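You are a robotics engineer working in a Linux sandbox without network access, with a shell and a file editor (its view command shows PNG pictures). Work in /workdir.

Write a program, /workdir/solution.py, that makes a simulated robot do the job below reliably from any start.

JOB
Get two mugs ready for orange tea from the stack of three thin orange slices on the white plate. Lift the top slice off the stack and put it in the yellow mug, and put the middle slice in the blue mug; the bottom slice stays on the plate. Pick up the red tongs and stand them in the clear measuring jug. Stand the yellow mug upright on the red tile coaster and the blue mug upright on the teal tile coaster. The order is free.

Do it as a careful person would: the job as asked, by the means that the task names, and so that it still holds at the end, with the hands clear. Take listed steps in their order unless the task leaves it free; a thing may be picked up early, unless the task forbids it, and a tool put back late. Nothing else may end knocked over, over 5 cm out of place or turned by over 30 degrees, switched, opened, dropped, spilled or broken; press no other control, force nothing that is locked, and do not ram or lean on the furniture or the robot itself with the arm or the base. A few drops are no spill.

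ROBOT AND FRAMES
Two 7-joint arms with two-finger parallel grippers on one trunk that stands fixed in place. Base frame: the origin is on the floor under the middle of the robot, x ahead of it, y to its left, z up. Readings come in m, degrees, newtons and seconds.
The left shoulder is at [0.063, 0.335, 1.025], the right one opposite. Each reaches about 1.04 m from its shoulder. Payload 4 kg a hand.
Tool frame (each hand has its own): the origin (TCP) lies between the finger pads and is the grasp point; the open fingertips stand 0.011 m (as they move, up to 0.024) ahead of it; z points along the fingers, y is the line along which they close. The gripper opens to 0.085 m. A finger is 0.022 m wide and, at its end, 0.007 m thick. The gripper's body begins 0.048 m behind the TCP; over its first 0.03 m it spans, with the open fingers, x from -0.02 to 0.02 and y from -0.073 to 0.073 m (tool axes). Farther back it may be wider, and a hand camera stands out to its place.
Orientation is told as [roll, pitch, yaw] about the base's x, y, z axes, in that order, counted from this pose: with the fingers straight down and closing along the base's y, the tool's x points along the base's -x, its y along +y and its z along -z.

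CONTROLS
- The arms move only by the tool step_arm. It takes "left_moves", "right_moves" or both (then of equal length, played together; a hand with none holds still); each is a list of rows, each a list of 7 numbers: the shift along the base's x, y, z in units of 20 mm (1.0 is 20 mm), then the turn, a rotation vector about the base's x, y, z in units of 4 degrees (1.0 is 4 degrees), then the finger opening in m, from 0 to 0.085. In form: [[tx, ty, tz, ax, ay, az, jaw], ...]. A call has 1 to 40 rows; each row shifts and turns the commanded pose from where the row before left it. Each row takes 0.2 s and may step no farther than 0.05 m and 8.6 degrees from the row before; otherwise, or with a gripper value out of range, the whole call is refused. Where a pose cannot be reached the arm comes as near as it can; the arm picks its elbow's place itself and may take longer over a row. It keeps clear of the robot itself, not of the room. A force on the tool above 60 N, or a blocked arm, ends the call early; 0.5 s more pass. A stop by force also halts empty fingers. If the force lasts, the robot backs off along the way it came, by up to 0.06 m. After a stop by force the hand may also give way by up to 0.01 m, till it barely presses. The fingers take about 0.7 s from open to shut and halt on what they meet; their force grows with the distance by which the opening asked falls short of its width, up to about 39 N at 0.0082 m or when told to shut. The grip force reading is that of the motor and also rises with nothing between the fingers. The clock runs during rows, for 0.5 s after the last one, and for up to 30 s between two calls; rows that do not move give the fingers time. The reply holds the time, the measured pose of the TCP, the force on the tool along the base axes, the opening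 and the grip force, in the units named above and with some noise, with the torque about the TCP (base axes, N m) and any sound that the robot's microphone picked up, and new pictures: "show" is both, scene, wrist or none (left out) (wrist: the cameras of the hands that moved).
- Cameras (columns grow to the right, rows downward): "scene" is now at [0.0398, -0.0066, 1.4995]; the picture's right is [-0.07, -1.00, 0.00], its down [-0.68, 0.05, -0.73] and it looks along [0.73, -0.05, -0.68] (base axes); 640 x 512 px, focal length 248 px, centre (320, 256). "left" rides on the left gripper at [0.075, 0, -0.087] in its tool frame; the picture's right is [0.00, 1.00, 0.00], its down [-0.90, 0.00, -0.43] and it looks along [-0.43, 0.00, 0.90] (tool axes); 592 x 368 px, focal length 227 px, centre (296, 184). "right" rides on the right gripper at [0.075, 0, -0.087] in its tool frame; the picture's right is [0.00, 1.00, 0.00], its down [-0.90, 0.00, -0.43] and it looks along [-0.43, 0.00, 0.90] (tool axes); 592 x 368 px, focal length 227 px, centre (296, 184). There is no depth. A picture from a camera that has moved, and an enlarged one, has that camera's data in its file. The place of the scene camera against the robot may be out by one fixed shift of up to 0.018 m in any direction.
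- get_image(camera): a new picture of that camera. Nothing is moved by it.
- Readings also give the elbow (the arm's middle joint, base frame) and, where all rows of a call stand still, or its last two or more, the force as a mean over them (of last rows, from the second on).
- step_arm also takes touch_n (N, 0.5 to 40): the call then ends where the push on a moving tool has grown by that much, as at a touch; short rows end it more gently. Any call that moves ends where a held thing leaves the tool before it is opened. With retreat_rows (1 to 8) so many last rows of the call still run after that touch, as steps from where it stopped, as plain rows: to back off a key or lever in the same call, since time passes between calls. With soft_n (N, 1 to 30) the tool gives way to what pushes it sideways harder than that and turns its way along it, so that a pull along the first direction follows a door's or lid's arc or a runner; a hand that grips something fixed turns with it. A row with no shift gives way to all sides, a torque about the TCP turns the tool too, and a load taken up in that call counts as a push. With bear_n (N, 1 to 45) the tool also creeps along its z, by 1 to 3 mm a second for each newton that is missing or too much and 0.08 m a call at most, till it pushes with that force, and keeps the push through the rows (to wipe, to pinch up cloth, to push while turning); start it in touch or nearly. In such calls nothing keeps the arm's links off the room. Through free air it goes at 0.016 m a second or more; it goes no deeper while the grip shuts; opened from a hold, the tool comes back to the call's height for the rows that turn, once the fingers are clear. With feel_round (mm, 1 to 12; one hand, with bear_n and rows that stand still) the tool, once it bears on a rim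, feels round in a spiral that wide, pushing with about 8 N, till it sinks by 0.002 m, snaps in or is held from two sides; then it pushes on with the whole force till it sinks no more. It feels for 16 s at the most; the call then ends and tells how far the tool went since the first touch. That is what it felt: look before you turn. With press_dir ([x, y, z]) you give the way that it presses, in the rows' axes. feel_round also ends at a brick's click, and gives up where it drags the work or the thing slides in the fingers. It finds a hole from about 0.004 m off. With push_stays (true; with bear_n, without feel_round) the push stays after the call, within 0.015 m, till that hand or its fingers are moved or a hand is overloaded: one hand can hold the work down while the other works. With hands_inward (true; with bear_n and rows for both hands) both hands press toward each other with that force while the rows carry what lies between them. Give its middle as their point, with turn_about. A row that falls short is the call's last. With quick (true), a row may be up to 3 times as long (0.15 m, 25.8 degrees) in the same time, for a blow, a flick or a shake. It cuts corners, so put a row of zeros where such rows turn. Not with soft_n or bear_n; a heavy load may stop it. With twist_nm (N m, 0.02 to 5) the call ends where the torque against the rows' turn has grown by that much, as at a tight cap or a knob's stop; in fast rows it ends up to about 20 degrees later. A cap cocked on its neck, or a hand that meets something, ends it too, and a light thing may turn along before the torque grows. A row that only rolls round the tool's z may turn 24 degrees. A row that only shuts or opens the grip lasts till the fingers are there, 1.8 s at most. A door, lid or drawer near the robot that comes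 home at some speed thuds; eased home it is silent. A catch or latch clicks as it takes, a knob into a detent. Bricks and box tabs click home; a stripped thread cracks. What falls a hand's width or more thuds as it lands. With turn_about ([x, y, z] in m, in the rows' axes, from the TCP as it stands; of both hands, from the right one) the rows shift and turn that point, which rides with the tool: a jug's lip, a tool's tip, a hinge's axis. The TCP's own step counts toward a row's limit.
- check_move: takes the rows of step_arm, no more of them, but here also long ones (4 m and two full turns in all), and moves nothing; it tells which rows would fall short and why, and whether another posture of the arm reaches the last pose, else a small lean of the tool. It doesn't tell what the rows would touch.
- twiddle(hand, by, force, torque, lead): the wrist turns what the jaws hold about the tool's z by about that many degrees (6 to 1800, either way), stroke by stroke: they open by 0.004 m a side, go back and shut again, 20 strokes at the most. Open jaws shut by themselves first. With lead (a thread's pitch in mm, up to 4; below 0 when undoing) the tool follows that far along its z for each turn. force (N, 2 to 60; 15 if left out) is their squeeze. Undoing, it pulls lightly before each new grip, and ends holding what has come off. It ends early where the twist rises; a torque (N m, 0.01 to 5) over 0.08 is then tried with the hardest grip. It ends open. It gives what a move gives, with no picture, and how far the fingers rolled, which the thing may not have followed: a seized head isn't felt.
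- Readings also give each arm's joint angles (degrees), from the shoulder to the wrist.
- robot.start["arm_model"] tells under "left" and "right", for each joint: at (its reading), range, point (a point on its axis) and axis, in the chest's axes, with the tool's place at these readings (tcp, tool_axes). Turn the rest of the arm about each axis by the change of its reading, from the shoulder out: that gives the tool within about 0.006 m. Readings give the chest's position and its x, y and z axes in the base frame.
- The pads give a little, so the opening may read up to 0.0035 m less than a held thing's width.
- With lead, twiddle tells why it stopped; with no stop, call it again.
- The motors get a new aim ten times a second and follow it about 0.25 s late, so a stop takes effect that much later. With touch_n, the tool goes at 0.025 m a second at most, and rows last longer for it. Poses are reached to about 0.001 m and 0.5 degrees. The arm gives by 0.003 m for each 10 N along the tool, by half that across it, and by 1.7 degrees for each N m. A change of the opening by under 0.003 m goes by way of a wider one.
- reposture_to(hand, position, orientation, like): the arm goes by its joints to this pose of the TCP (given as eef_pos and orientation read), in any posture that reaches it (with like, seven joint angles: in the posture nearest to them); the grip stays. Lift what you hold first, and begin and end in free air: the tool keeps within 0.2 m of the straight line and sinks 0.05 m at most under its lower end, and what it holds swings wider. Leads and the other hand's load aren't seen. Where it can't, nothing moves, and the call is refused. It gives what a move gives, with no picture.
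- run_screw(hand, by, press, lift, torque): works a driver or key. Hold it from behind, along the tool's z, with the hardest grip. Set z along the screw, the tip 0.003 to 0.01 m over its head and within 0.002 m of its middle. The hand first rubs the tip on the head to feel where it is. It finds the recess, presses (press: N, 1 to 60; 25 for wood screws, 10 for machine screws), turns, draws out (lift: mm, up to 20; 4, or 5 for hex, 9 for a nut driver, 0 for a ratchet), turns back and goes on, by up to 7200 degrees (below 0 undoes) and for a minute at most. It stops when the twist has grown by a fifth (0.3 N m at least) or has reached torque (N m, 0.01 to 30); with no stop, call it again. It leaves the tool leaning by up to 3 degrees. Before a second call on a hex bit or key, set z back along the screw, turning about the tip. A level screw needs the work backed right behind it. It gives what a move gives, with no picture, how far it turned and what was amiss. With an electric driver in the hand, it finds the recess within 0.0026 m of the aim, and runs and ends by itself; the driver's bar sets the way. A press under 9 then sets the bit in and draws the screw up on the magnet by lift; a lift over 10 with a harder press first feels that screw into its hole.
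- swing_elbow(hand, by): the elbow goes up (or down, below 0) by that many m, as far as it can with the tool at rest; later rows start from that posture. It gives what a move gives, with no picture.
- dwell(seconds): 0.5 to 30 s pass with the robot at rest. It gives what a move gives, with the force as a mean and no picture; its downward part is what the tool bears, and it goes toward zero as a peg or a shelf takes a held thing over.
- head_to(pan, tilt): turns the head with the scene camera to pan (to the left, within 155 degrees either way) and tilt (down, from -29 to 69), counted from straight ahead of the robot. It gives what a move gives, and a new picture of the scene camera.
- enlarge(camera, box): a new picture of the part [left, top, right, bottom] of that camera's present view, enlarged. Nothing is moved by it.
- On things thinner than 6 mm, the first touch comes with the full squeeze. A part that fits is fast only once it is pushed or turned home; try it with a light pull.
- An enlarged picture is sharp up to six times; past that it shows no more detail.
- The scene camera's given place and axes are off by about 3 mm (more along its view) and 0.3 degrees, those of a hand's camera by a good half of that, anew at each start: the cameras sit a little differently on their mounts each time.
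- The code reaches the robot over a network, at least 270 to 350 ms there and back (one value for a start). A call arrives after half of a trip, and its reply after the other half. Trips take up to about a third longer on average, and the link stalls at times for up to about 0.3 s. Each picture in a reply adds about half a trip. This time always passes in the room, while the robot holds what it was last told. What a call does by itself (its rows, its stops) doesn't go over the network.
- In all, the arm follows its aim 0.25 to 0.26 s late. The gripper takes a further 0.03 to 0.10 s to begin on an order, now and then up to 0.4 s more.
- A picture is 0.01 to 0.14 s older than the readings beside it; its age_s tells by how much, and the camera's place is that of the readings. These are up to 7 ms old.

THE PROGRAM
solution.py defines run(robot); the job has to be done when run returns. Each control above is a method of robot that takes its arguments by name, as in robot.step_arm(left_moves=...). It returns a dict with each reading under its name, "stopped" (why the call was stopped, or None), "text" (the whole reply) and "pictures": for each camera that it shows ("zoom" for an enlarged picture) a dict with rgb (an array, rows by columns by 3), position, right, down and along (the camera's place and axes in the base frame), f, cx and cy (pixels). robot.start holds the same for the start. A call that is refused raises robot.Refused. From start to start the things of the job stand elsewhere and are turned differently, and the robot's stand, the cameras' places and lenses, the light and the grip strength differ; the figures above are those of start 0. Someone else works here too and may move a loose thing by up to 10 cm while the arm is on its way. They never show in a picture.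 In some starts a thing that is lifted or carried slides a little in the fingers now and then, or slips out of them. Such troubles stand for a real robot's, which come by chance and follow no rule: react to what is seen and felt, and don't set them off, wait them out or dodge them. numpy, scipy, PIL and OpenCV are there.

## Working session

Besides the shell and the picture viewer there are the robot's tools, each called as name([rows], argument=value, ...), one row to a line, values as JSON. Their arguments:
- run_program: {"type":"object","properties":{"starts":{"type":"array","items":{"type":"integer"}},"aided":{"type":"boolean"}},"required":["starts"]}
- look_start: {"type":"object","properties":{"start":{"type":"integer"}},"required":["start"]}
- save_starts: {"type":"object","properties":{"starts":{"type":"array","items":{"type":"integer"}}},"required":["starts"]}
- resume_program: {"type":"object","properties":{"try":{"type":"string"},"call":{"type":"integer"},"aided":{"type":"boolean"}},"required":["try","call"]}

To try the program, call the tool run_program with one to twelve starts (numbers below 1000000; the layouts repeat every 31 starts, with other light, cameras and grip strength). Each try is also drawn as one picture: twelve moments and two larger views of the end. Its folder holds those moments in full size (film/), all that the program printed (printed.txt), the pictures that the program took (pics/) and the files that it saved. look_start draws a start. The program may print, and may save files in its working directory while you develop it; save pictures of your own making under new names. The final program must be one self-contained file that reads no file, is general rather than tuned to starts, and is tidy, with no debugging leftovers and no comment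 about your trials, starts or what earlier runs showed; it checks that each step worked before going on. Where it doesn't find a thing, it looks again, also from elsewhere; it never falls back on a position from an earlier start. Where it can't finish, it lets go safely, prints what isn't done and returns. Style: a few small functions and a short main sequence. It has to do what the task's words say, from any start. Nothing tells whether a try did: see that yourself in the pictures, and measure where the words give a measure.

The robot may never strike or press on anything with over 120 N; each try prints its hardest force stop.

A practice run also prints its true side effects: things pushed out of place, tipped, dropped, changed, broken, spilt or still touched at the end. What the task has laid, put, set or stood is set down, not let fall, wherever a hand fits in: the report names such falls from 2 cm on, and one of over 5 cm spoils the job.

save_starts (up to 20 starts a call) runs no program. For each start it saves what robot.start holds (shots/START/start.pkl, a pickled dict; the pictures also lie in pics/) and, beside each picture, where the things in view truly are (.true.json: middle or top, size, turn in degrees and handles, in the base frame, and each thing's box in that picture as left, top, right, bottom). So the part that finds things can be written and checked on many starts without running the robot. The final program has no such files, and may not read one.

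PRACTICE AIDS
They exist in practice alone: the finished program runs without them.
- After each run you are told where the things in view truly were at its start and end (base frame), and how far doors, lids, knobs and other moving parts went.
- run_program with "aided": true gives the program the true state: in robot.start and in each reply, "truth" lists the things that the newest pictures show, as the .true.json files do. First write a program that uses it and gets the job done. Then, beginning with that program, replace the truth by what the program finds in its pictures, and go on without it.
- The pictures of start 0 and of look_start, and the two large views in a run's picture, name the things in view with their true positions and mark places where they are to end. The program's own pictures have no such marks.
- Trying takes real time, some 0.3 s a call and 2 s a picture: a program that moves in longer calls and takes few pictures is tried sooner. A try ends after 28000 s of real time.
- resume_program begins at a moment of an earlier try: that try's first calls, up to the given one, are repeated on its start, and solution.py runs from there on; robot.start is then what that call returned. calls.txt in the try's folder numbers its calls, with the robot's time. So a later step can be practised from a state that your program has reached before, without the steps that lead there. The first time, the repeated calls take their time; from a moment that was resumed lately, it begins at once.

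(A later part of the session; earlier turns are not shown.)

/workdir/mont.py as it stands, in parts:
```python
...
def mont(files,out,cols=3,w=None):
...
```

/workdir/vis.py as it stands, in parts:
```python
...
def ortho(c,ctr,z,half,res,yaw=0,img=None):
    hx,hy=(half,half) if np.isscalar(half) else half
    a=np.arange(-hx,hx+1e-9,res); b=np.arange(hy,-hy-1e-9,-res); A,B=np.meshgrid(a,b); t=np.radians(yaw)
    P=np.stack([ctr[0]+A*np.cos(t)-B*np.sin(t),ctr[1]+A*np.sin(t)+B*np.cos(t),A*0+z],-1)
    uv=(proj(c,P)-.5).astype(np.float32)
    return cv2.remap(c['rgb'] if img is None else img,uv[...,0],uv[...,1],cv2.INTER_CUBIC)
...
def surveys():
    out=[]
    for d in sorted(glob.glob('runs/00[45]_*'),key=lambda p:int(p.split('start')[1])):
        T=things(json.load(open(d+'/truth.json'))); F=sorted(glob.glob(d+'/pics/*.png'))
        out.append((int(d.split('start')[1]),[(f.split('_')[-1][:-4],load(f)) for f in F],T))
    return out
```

```bash
cd /workdir && cat base.py && cat vis.py && cat tv.py && cat mont.py && cat explore3.py
```

```text
import numpy as np, pickle, time
from scipy.spatial.transform import Rotation as Rot
R0=np.diag([-1.,1,-1])
def rpy(r,p,y): return Rot.from_euler('xyz',[r,p,y],degrees=True).as_matrix()@R0
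def aim(az,tilt,roll=0): return Rot.from_euler('ZYZ',[az,-tilt,roll],degrees=True).as_matrix()@np.diag([1.,-1,-1])
def tipz(w): return .011+.05715*(np.sqrt(1-(w/2/.05715-.0958)**2)-.7627)
class Bot:
    def __init__(s,robot):
        s.r=robot; s.s=dict(robot.start); s.jaw={h:min(.085,s.s[h+'_width']) for h in('left','right')}; s.truth=robot.start.get('truth'); s.n=0
        s.cmd={h:(s.pos(h),s.rot(h)) for h in ('left','right')}
    def upd(s,o):
        s.s.update(o); return o
    def pos(s,h): return np.array(s.s[h+'_eef_pos'])
    def rot(s,h): return rpy(*s.s[h+'_orientation'])
    def rows(s,h,p,R,jaw,step=.04,turn=7,n=None):
        d=np.array(p)-s.cmd[h][0]; w=Rot.from_matrix(R@s.cmd[h][1].T).as_rotvec(degrees=True)
        n=n or int(max(1,np.ceil(np.linalg.norm(d)/step),np.ceil(np.linalg.norm(w)/turn)))
        return [[*map(float,d/n/.02),*map(float,w/n/4),jaw]]*n
    def go(s,h,p,R=None,jaw=None,step=.04,turn=7,**kw):
        if jaw is not None: s.jaw[h]=jaw
        R=s.cmd[h][1] if R is None else R
        p=np.array(p,float)
        rows=s.rows(h,p,R,s.jaw[h],step,turn); t=time.time()
        for i in range(0,len(rows),40):
            o=s.upd(s.r.step_arm(**{h+'_moves':rows[i:i+40]},**kw))
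            if o['stopped']: break
        short=[l for l in o['text'].split('\n') if 'out of reach' in l]
        ea=np.degrees(Rot.from_matrix(s.rot(h)@R.T).magnitude())
        print('go',h,np.round(p,4),'err mm',np.round(1000*(s.pos(h)-p),1),'deg %.1f'%ea,'F',s.s[h+'_force'],s.s[h+'_width'],s.s[h+'_gripper_force'],'J',s.s[h+'_joint angles'],'E',s.s[h+'_elbow'],(o['stopped'] or '')[:70],short,'t',s.s['clock'],'real %.1f'%(time.time()-t),[l for l in o['text'].split('\n') if 'sound' in l or 'heard' in l],flush=True)
        s.cmd[h]=(s.pos(h),s.rot(h)) if (o['stopped'] or short) else (p,R)
        return o
    def grip(s,h,j,n=2):
        s.jaw[h]=j
        o=s.upd(s.r.step_arm(**{h+'_moves':[[0]*6+[j]]*n}))
        print('grip',h,j,s.s[h+'_width'],s.s[h+'_gripper_force'],s.s[h+'_force'],s.s[h+'_wrist_torque'],o['stopped'],[k+str(o[k]) for k in o if k not in s.r.start and k!='truth']); return o
    def pic(s,c,box=None,names=()):
        o=s.r.get_image(camera=c) if box is None else s.r.enlarge(camera=c,box=box)
        for t in o.get('truth',[]):
            if any(n in t['name'] for n in names): print('    T',t)
        return o
    def zoom(s,p,half,names=()):
        c=s.scene; d=np.array(p)-c['position']; z=d@c['along']; u=c['cx']+c['f']*(d@c['right'])/z; v=c['cy']+c['f']*(d@c['down'])/z; r=c['f']*half/z
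        return s.pic('scene',[int(u-1.25*r),int(v-r),int(u+1.25*r),int(v+r)],names)
    def natural(s):
        for h,sg in (('left',1),('right',-1)):
            p=s.pos(h); az=np.degrees(np.arctan2(p[1]-sg*.335,p[0]-.063))
            s.go(h,p,aim(az,0),turn=8)
            s.go(h,[.35,sg*.6,1.25],aim(sg*40,20))
        s.scene=s.r.head_to(pan=0,tilt=50)['pictures']['scene']
import numpy as np, cv2, json, glob, pickle
def load(f):
    c=json.load(open(f[:-4]+'.json')); c={k:(np.array(v) if isinstance(v,list) else v) for k,v in c.items()}
    c['rgb']=cv2.imread(f)[...,::-1].copy(); return c
def proj(c,P):
    d=np.asarray(P,float)-c['position']; z=d@c['along']
    return np.stack([c['cx']+c['f']*(d@c['right'])/z,c['cy']+c['f']*(d@c['down'])/z],-1)
def back(c,uv,z):
    uv=np.asarray(uv,float); d=c['along']+(uv[...,:1]-c['cx'])/c['f']*c['right']+(uv[...,1:]-c['cy'])/c['f']*c['down']
    return c['position']+d*(z-c['position'][2])/d[...,2:]
def ortho(c,ctr,z,half,res,yaw=0,img=None):
    hx,hy=(half,half) if np.isscalar(half) else half
    a=np.arange(-hx,hx+1e-9,res); b=np.arange(hy,-hy-1e-9,-res); A,B=np.meshgrid(a,b); t=np.radians(yaw)
    P=np.stack([ctr[0]+A*np.cos(t)-B*np.sin(t),ctr[1]+A*np.sin(t)+B*np.cos(t),A*0+z],-1)
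    uv=(proj(c,P)-.5).astype(np.float32)
    return cv2.remap(c['rgb'] if img is None else img,uv[...,0],uv[...,1],cv2.INTER_CUBIC)
def grid(im,res,step=.01):
    im=im.copy(); h,w=im.shape[:2]; k=step/res
    for i in range(-40,41):
        col=(0,255,0) if i==0 else ((0,255,255) if i%5==0 else (255,255,255))
        x=int(round((w-1)/2+i*k)); y=int(round((h-1)/2+i*k))
        for j in range(-40,41):
            yy=int(round((h-1)/2+j*k))
            if 0<=x<w and 0<=yy<h: cv2.circle(im,(x,yy),1 if (i%5 or j%5) else 2,(0,255,0) if i==0 or j==0 else (0,255,255),-1)
    return im
def truth(s):
    seen={}
    for c in ['scene','left','right']:
        for th in json.load(open(f'shots/{s}/pics/000_{c}.true.json'))['things']: seen[(th['name'],tuple(th['centre']))]=th
    return list(seen.values())
def unit(d): return np.array([np.cos(np.radians(d)),np.sin(np.radians(d))])
def things(T,pics=None):
    """truth list -> dict name -> (xy, yaw)"""
    out={}; mugs=[]; co=[]
    for t in T:
        c=np.array(t['centre'][:2]); n=t['name']; y=t.get('yaw',0)
        if n=='mug': mugs.append((c-.0180*unit(y),y))
        elif n=='tile coaster': co.append((c,y))
        elif n=='measuring jug': out['jug']=(c-.014*unit(y),y)
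        elif n=='tongs': out['tongs']=(c-.0175*unit(y+90),y)
        elif n=='orange slice': out['slice']=(c,0)
        elif n=='hand gel bottle': out['gel']=(c,0)
    mugs.sort(key=lambda m:-m[0][1])
    out['mugs']=mugs; out['coasters']=co
    return out
def dataset():
    D=[]
    for d in sorted(glob.glob('shots/*'),key=lambda p:int(p.split('/')[1])):
        s=int(d.split('/')[1]); st=pickle.load(open(d+'/start.pkl','rb'))
        for c,p in st['pictures'].items(): D.append((s,c,p,things(truth(s))))
    return D
def surveys():
    out=[]
    for d in sorted(glob.glob('runs/00[45]_*'),key=lambda p:int(p.split('start')[1])):
        T=things(json.load(open(d+'/truth.json'))); F=sorted(glob.glob(d+'/pics/*.png'))
        out.append((int(d.split('start')[1]),[(f.split('_')[-1][:-4],load(f)) for f in F],T))
    return out
import sys,time
from vis import *
src=open('src/p0_head.py').read()+open('src/p1_vision.py').read()
import types; S=types.ModuleType('S'); sys.modules['S']=S; exec(src,S.__dict__)
AL=np.array([-.4312,0,.9023]); DN=np.array([-.9023,0,-.4312]); CM=np.array([[0,1.,0],DN,AL])
def tool(p):
    R=np.array([p['right'],p['down'],p['along']]).T@CM; M=np.eye(4); M[:3,:3]=R; M[:3,3]=p['position']-R@[.075,0,-.087]; return M
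def views(P):
    V={}
    for h in('left','right'):
        ps=[p for c,p in P[3:] if c==h][:2]; vs=[S.View(p) for p in ps]; tt=[tool(p) for p in ps]
        sh=S.camera_shift(vs,tt)
        V[h]=([S.View(p,t[:3,:3]@sh,vs[0].cast) for p,t in zip(ps,tt)],sh,vs)
    return V
def err(f,t,sym=360,turn=True):
    if isinstance(t,list): t=min(t,key=lambda m:np.linalg.norm(m[0]-f.at[:2]))
    return '%3.0f%3.0f'%tuple(1000*(f.at[:2]-t[0]))+('%4.0f'%((f.turn-t[1]+sym/2)%sym-sym/2) if turn else '')+' %.2f'%f.match
if __name__=='__main__':
    SH=[]
    for s,P,T in surveys():
        t=time.time(); V=views(P); vs=V['left'][0]+V['right'][0]; SH+=[V['left'][1],V['right'][1]]
        if len(sys.argv)>1: vs=[S.View(P[7][1])]
        Y,B=S.find_mug(vs,'yellow'),S.find_mug(vs,'blue'); ft=[Y.at,B.at]; sl=S.find_slice(vs,[.029,.021,.013,.008],ft); pl=S.find_plate(vs,sl.at); tr=S.find_tray(vs)
        print('%2d'%s,'Y',err(Y,T['mugs'][0]),'|B',err(B,T['mugs'][1]),'|R',err(S.find_coaster(vs,'red',ft),T['coasters'],90),'|T',err(S.find_coaster(vs,'teal',ft),T['coasters'],90),'|J',err(S.find_jug(vs,ft+[sl.at,pl.at]),T['jug']),'|t',err(S.find_tongs(vs),T['tongs']),'|s',err(sl,T['slice'],turn=0),'%.0f'%(1000*(sl.at[2]-.875)),'%.2f'%S.find_slice(vs,[.01],ft+[sl.at]).match,'|p',err(pl,(T['slice'][0]+[.017,.03],0),turn=0),'|tr',err(tr,(T['gel'][0]+[.135,.03],0)),'%.1fs'%(time.time()-t),flush=True)
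    print(np.mean(SH,0)*1000,np.std(SH,0)*1000)
import sys,cv2,numpy as np
def mont(files,out,cols=3,w=None):
    ims=[]
    for f in files:
        im=cv2.imread(f) if isinstance(f,str) else f
        if w: im=cv2.resize(im,(w,int(im.shape[0]*w/im.shape[1])),interpolation=cv2.INTER_AREA if w<im.shape[1] else cv2.INTER_CUBIC)
        if isinstance(f,str): cv2.putText(im,'/'.join(f.split('/')[-3::2])[:-4],(4,14),0,0.45,(0,255,255),1)
        ims.append(im)
    H=max(i.shape[0] for i in ims); W=max(i.shape[1] for i in ims)
    rows=[]
    for r in range(0,len(ims),cols):
        h=max(i.shape[0] for i in ims[r:r+cols])
        row=np.zeros((h,W*cols,3),np.uint8)
        for j,i in enumerate(ims[r:r+cols]): row[:i.shape[0],j*W:j*W+i.shape[1]]=i
        rows.append(row)
    cv2.imwrite(out,np.vstack(rows))
if __name__=='__main__':
    mont(sys.argv[3:],sys.argv[1],int(sys.argv[2]))
def both(b,T):
    rows={h:b.rows(h,*T[h],.085,turn=8) for h in T}; n=max(map(len,rows.values()))
    rows={h+'_moves':b.rows(h,*T[h],.085,n=n)+[[0]*6+[.085]] for h in T}
    o=b.upd(b.r.step_arm(**rows)); b.cmd.update(T)
def run(robot):
    b=Bot(robot); seen={}
    def pic(c,box=None):
        for t in b.pic(c,box)['truth']: seen[(t['name'],tuple(t['centre']))]=t
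    T={}
    for h,sg in (('left',1),('right',-1)):
        p=b.pos(h); az=np.degrees(np.arctan2(p[1]-sg*.335,p[0]-.063)); T[h]=(p,aim(az,0))
    both(b,T)
    both(b,{h:(np.array([.40,sg*.24,1.25]),aim(0,30)) for h,sg in (('left',1),('right',-1))})
    pic('left'); pic('right')
    both(b,{h:(np.array([.64,sg*.22,1.22]),aim(0,38)) for h,sg in (('left',1),('right',-1))})
    pic('left'); pic('right')
    both(b,{h:(np.array([.35,sg*.6,1.25]),aim(sg*40,20)) for h,sg in (('left',1),('right',-1))})
    robot.head_to(pan=0,tilt=45)
    import json; json.dump(list(seen.values()),open('truth.json','w'))
```

```bash
cd /workdir && sed -i "s/T\['gel'\]\[0\]/T.get('gel',[np.zeros(2)])[0]/" tv.py && time python3 tv.py
```

```text
 0 Y  -2 -0  -1 0.73 |B  -2  0   7 0.65 |R   1  1   0 0.96 |T   1  0  -0 0.94 |J  -2 -1   0 0.64 |t   4  5   1 0.98 |s   8 -8 0.77 8 0.06 |p   3  2 0.70 |tr   5-20   5 0.31 10.6s
 2 Y  -3  0  -4 0.68 |B   2 -2   4 0.74 |R   0  0  -0 0.97 |T   1  0   0 0.95 |J 262-285  12 0.40 |t   2 -2  -1 0.96 |s   3-10 0.81 21 0.02 |p  -2  2 0.64 |tr 590575   5 0.26 10.0s
 3 Y  -2 -1  -4 0.74 |B  -1 -1  -4 0.78 |R  -2  0   0 0.96 |T  -1  1  -0 0.94 |J  -1 -5   3 0.48 |t  -7  1  -0 0.96 |s   4 -8 0.79 8 0.02 |p  -1  0 0.70 |tr 580585   0 0.32 9.9s
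 4 Y  -0 -1   1 0.79 |B  -0 -1  -6 0.81 |R   0  0  -0 0.97 |T  -1  0   2 0.95 |J   0  1   0 0.64 |t   6 -0  -0 0.97 |s  12 -9 0.72 8 0.15 |p  -1  1 0.62 |tr   5-40   5 0.31 9.7s
 5 Y  -1 -3   1 0.70 |B  -0 -0   1 0.72 |R  -1 -2  -0 0.96 |T  -1 -1   0 0.93 |J  -2 -0   0 0.62 |t   2 -6   0 0.96 |s   1 -5 0.79 8 0.01 |p   0  5 0.66 |tr 595575   5 0.34 9.9s
 6 Y  -1 -1   2 0.73 |B  -0 -0   4 0.73 |R   1  2  -0 0.94 |T   1  1  -0 0.90 |J  -0 -0 -79 0.75 |t   2 -1   0 0.91 |s   6 -8 0.73 8 0.17 |p   1  4 0.67 |tr  -5-30   0 0.29 10.0s
 7 Y   1 -1   2 0.76 |B   2 -1  -1 0.71 |R   0  1   0 0.95 |T   0  1   0 0.94 |J  -1 -1 115 0.50 |t  -1 -2  -0 0.98 |s   4 -9 0.76 8 0.05 |p  -1  3 0.69 |tr 545-165 -10 0.32 9.9s
 8 Y   2 -1   2 0.79 |B   0 -1   2 0.67 |R  -1  0  -0 0.96 |T  -1  0   0 0.96 |J  -2 -2  48 0.62 |t   3 -1  -0 0.95 |s   3 -8 0.76 8 0.16 |p   2  1 0.66 |tr -30-85 -15 0.32 9.7s
 9 Y  -1  0  -4 0.77 |B   2 -2   1 0.70 |R   0  1  -0 0.95 |T   0  1   0 0.92 |J   1 -1   0 0.36 |t  -0  5   0 0.89 |s  -7 -2 0.84 8 0.11 |p   0  4 0.76 |tr 585580   5 0.38 9.9s
10 Y  -3 -1   3 0.72 |B  -1 -3  -6 0.70 |R  -1  0  -1 0.95 |T  -1  0  -0 0.90 |J  -1 -0  -1 0.69 |t   2  0   0 0.96 |s   5-12 0.79 8 0.10 |p  -0  0 0.70 |tr -15-35 -15 0.29 9.4s
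11 Y   1 -3  -1 0.76 |B   2 -3   0 0.76 |R   0  0   1 0.95 |T   0 -0  -0 0.94 |J   2 -0-100 0.63 |t  -2  3   0 0.88 |s   9 -5 0.80 8 0.24 |p  -2  2 0.71 |tr   5-25   5 0.31 7.6s
12 Y  -2  2   5 0.73 |B  -3 -1  -2 0.73 |R  -3  1   0 0.94 |T  -3  1   1 0.91 |J  -2 -0  86 0.45 |t   3  4   0 0.93 |s   1 -5 0.74 8 0.19 |p  -2  1 0.65 |tr   5-25   5 0.30 8.8s
13 Y  -2  1   3 0.71 |B   3  1 -19 0.66 |R   0  1   0 0.97 |T   1  1   0 0.97 |J   1  0   0 0.69 |t   3  1  -1 0.98 |s   2 -7 0.77 8 0.09 |p  -1  3 0.67 |tr -30-65 -15 0.26 9.5s
14 Y  -2 -1   0 0.73 |B  -1 -1  -1 0.75 |R  -1  1  -1 0.96 |T  -2  1   0 0.91 |J  -2 -0  -1 0.63 |t   4 -0   0 0.95 |s  11 -7 0.75 8 0.10 |p  -2  3 0.70 |tr  -5-15   0 0.32 9.4s
15 Y   1 -2  -1 0.71 |B   1  0  -1 0.74 |R   1  1  -1 0.94 |T   1  0   1 0.91 |J  -0 -1   2 0.42 |t  -2  3  -0 0.97 |s   5 -4 0.79 8 0.01 |p   0  2 0.68 |tr 600620  15 0.23 9.6s
17 Y  -2 -2  -3 0.79 |B  -1 -0   4 0.75 |R   0  0   0 0.96 |T  -1  0   0 0.94 |J  -1 -1  -1 0.67 |t   4  0   1 0.94 |s   6 -8 0.79 8 0.24 |p   1  4 0.68 |tr   5-30   5 0.33 9.5s
[ 0.0859375 -0.2578125  0.09375  ] [1.35007143 1.14134716 1.84427958]
real	2m37.890s
user	2m40.649s
sys	0m4.525s
```

View /workdir/start0/pics/000_scene.png

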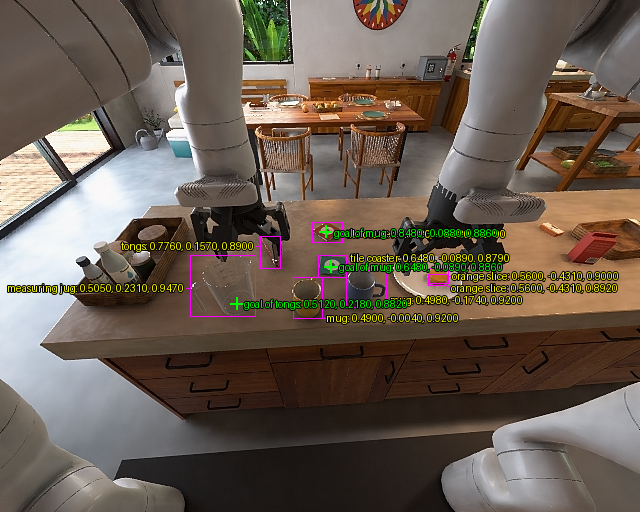

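```bash
cd /workdir && cat > t1.py <<'E'
from tv import *
from mont import mont
ims=[]
for s,P,T in surveys():
    if s in (2,6,7,8,11,12):
        for k in (3,5):
            c=P[k][1]; j,y=T['jug']
            im=ortho(c,j,.875+.143,.13,.0008,y)
            im=im[...,::-1].copy(); cv2.putText(im,'%d %d'%(s,k),(5,15),0,.5,(0,255,255),1); ims.append(im)
mont(ims,'v/a.png',4)
E
python3 t1.py
```

```text
(no output)
```

View /workdir/v/a.png

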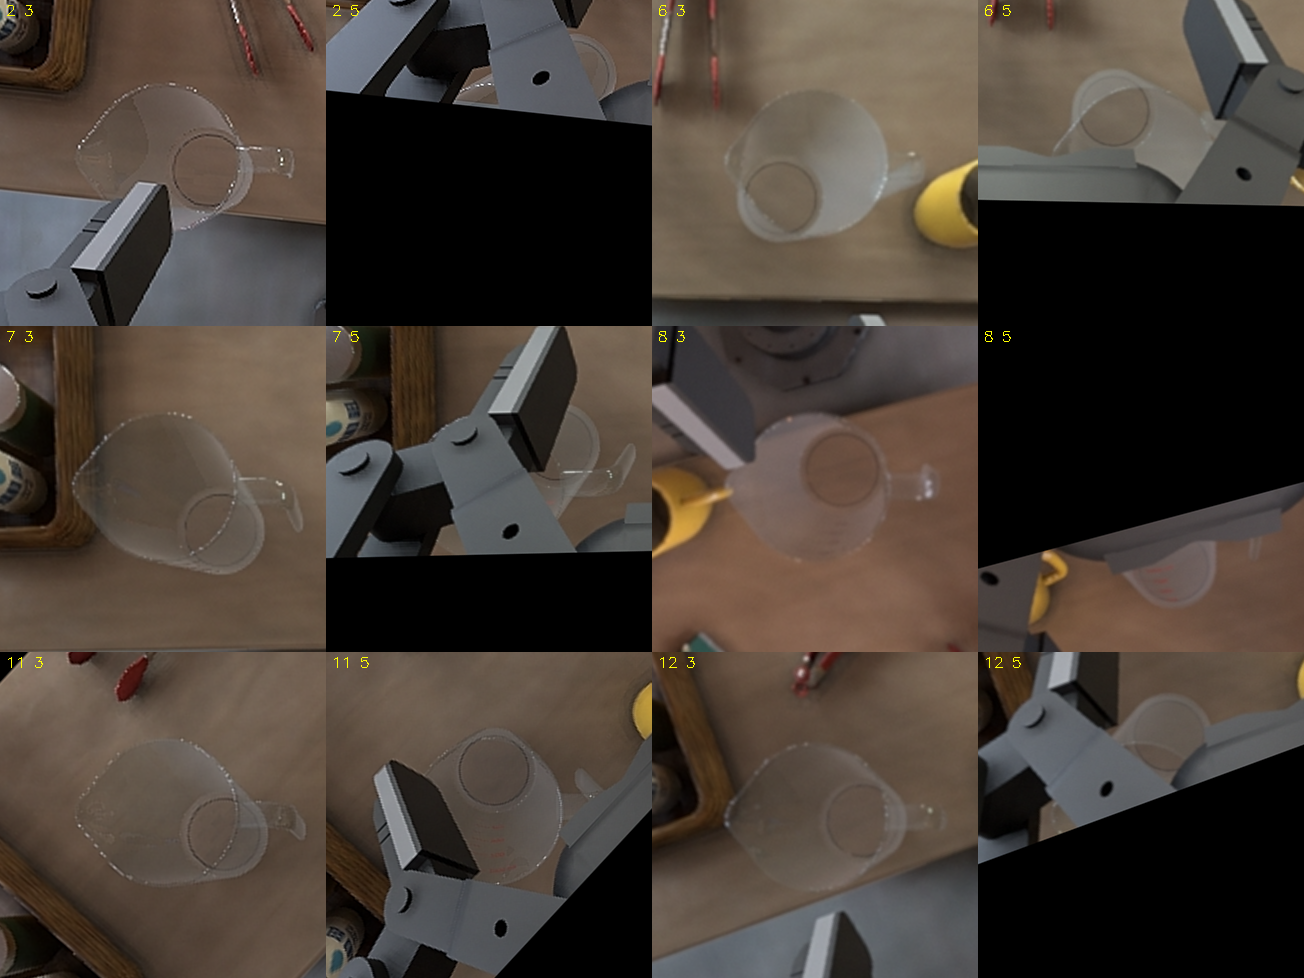

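```bash
cd /workdir && python3 mont.py v/a.png 2 runs/004_start2/pics/003_left.png runs/004_start2/pics/004_right.png runs/004_start2/pics/005_left.png runs/004_start2/pics/006_right.png runs/004_start2/pics/007_scene.png; ls runs/003_start1/pics | tr '\n' ' '
```

```text
000_left.json 000_left.png 000_right.json 000_right.png 000_scene.json 000_scene.png 007_scene.json 007_scene.png 009_right.json 009_right.png 018_right.json 018_right.png 021_right.json 021_right.png 024_right.json 024_right.png 027_right.json 027_right.png 028_zoom.json 028_zoom.png 031_right.json 031_right.png 034_right.json 034_right.png 043_right.json 043_right.png 045_right.json 045_right.png 049_right.json 049_right.png 051_right.json 051_right.png 052_zoom.json 052_zoom.png 056_right.json 056_right.png 060_right.json 060_right.png 062_right.json 062_right.png 064_right.json 064_right.png 065_zoom.json 065_zoom.png 068_right.json 068_right.png 072_right.json 072_right.png 074_right.json 074_right.png 076_right.json 076_right.png 077_zoom.json 077_zoom.png 084_right.json 084_right.png 089_left.json 089_left.png 091_left.json 091_left.png 094_left.json 094_left.png 095_zoom.json 095_zoom.png 101_left.json 101_left.png 104_left.json 104_left.png 105_zoom.json 105_zoom.png [ WARN:0@0.016] global loadsave.cpp:275 findDecoder imread_('runs/004_start2/pics/003_left.png'): can't open/read file: check file path/integrity
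[ WARN:0@0.016] global loadsave.cpp:275 findDecoder imread_('runs/004_start2/pics/004_right.png'): can't open/read file: check file path/integrity
[ WARN:0@0.016] global loadsave.cpp:275 findDecoder imread_('runs/004_start2/pics/005_left.png'): can't open/read file: check file path/integrity
[ WARN:0@0.016] global loadsave.cpp:275 findDecoder imread_('runs/004_start2/pics/006_right.png'): can't open/read file: check file path/integrity
[ WARN:0@0.016] global loadsave.cpp:275 findDecoder imread_('runs/004_start2/pics/007_scene.png'): can't open/read file: check file path/integrity
Traceback (most recent call last):
  File "/workdir/mont.py", line 18, in <module>
    mont(sys.argv[3:],sys.argv[1],int(sys.argv[2]))
    ~~~~^^^^^^^^^^^^^^^^^^^^^^^^^^^^^^^^^^^^^^^^^^^
  File "/workdir/mont.py", line 9, in mont
    H=max(i.shape[0] for i in ims); W=max(i.shape[1] for i in ims)
  File "/workdir/mont.py", line 9, in <genexpr>
    H=max(i.shape[0] for i in ims); W=max(i.shape[1] for i in ims)
          ^^^^^^^
AttributeError: 'NoneType' object has no attribute 'shape'
```

View /workdir/v/a.png

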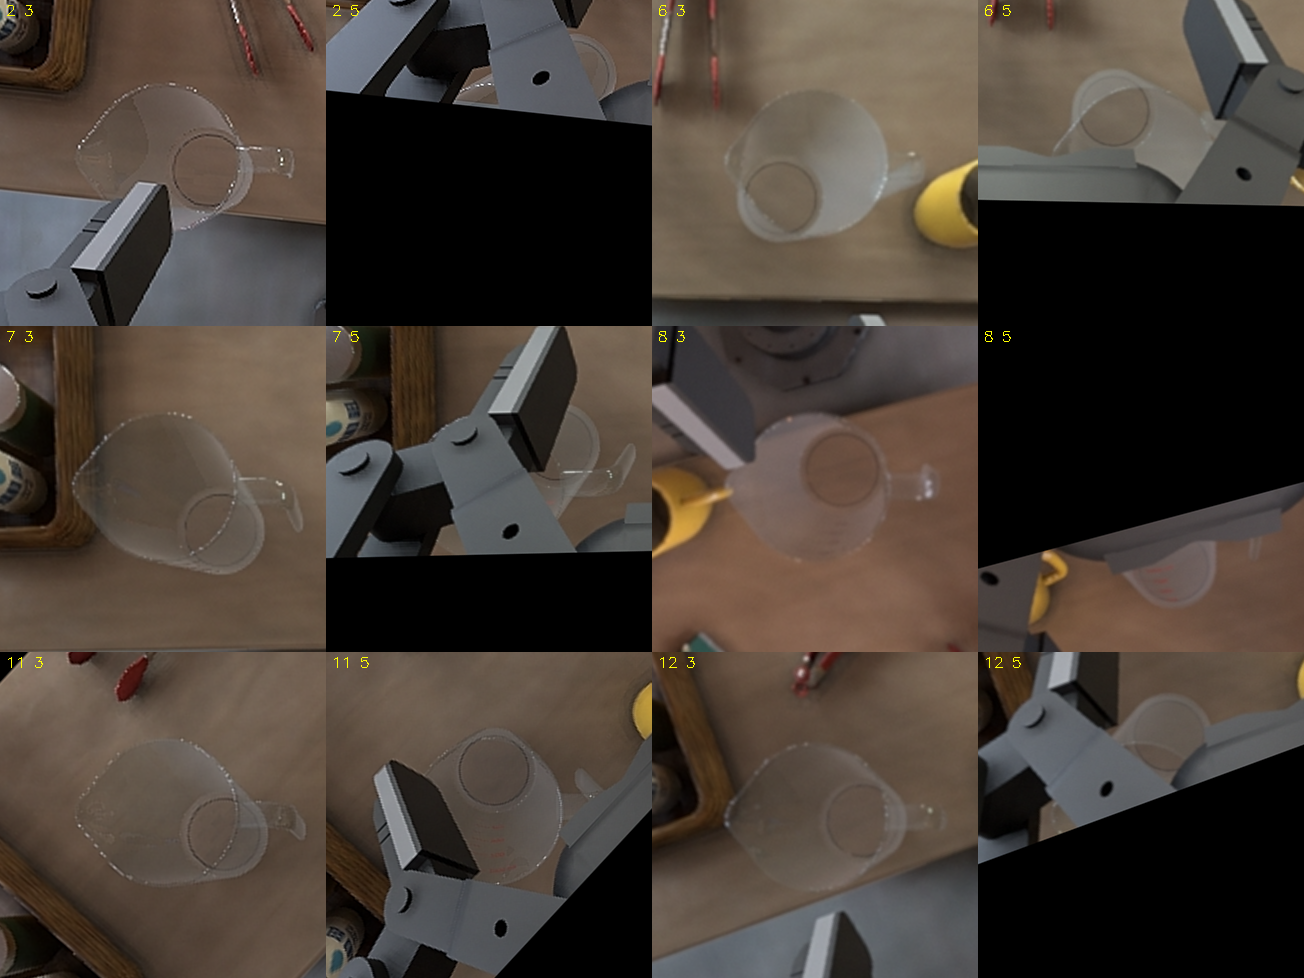

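```bash
cd /workdir && F=$(ls runs/004_start2/pics/*.png | tail -5); echo $F; python3 mont.py v/a.png 2 $F runs/003_start1/pics/094_left.png
```

```text
runs/004_start2/pics/004_left.png runs/004_start2/pics/005_right.png runs/004_start2/pics/007_left.png runs/004_start2/pics/008_right.png runs/004_start2/pics/011_scene.png
```

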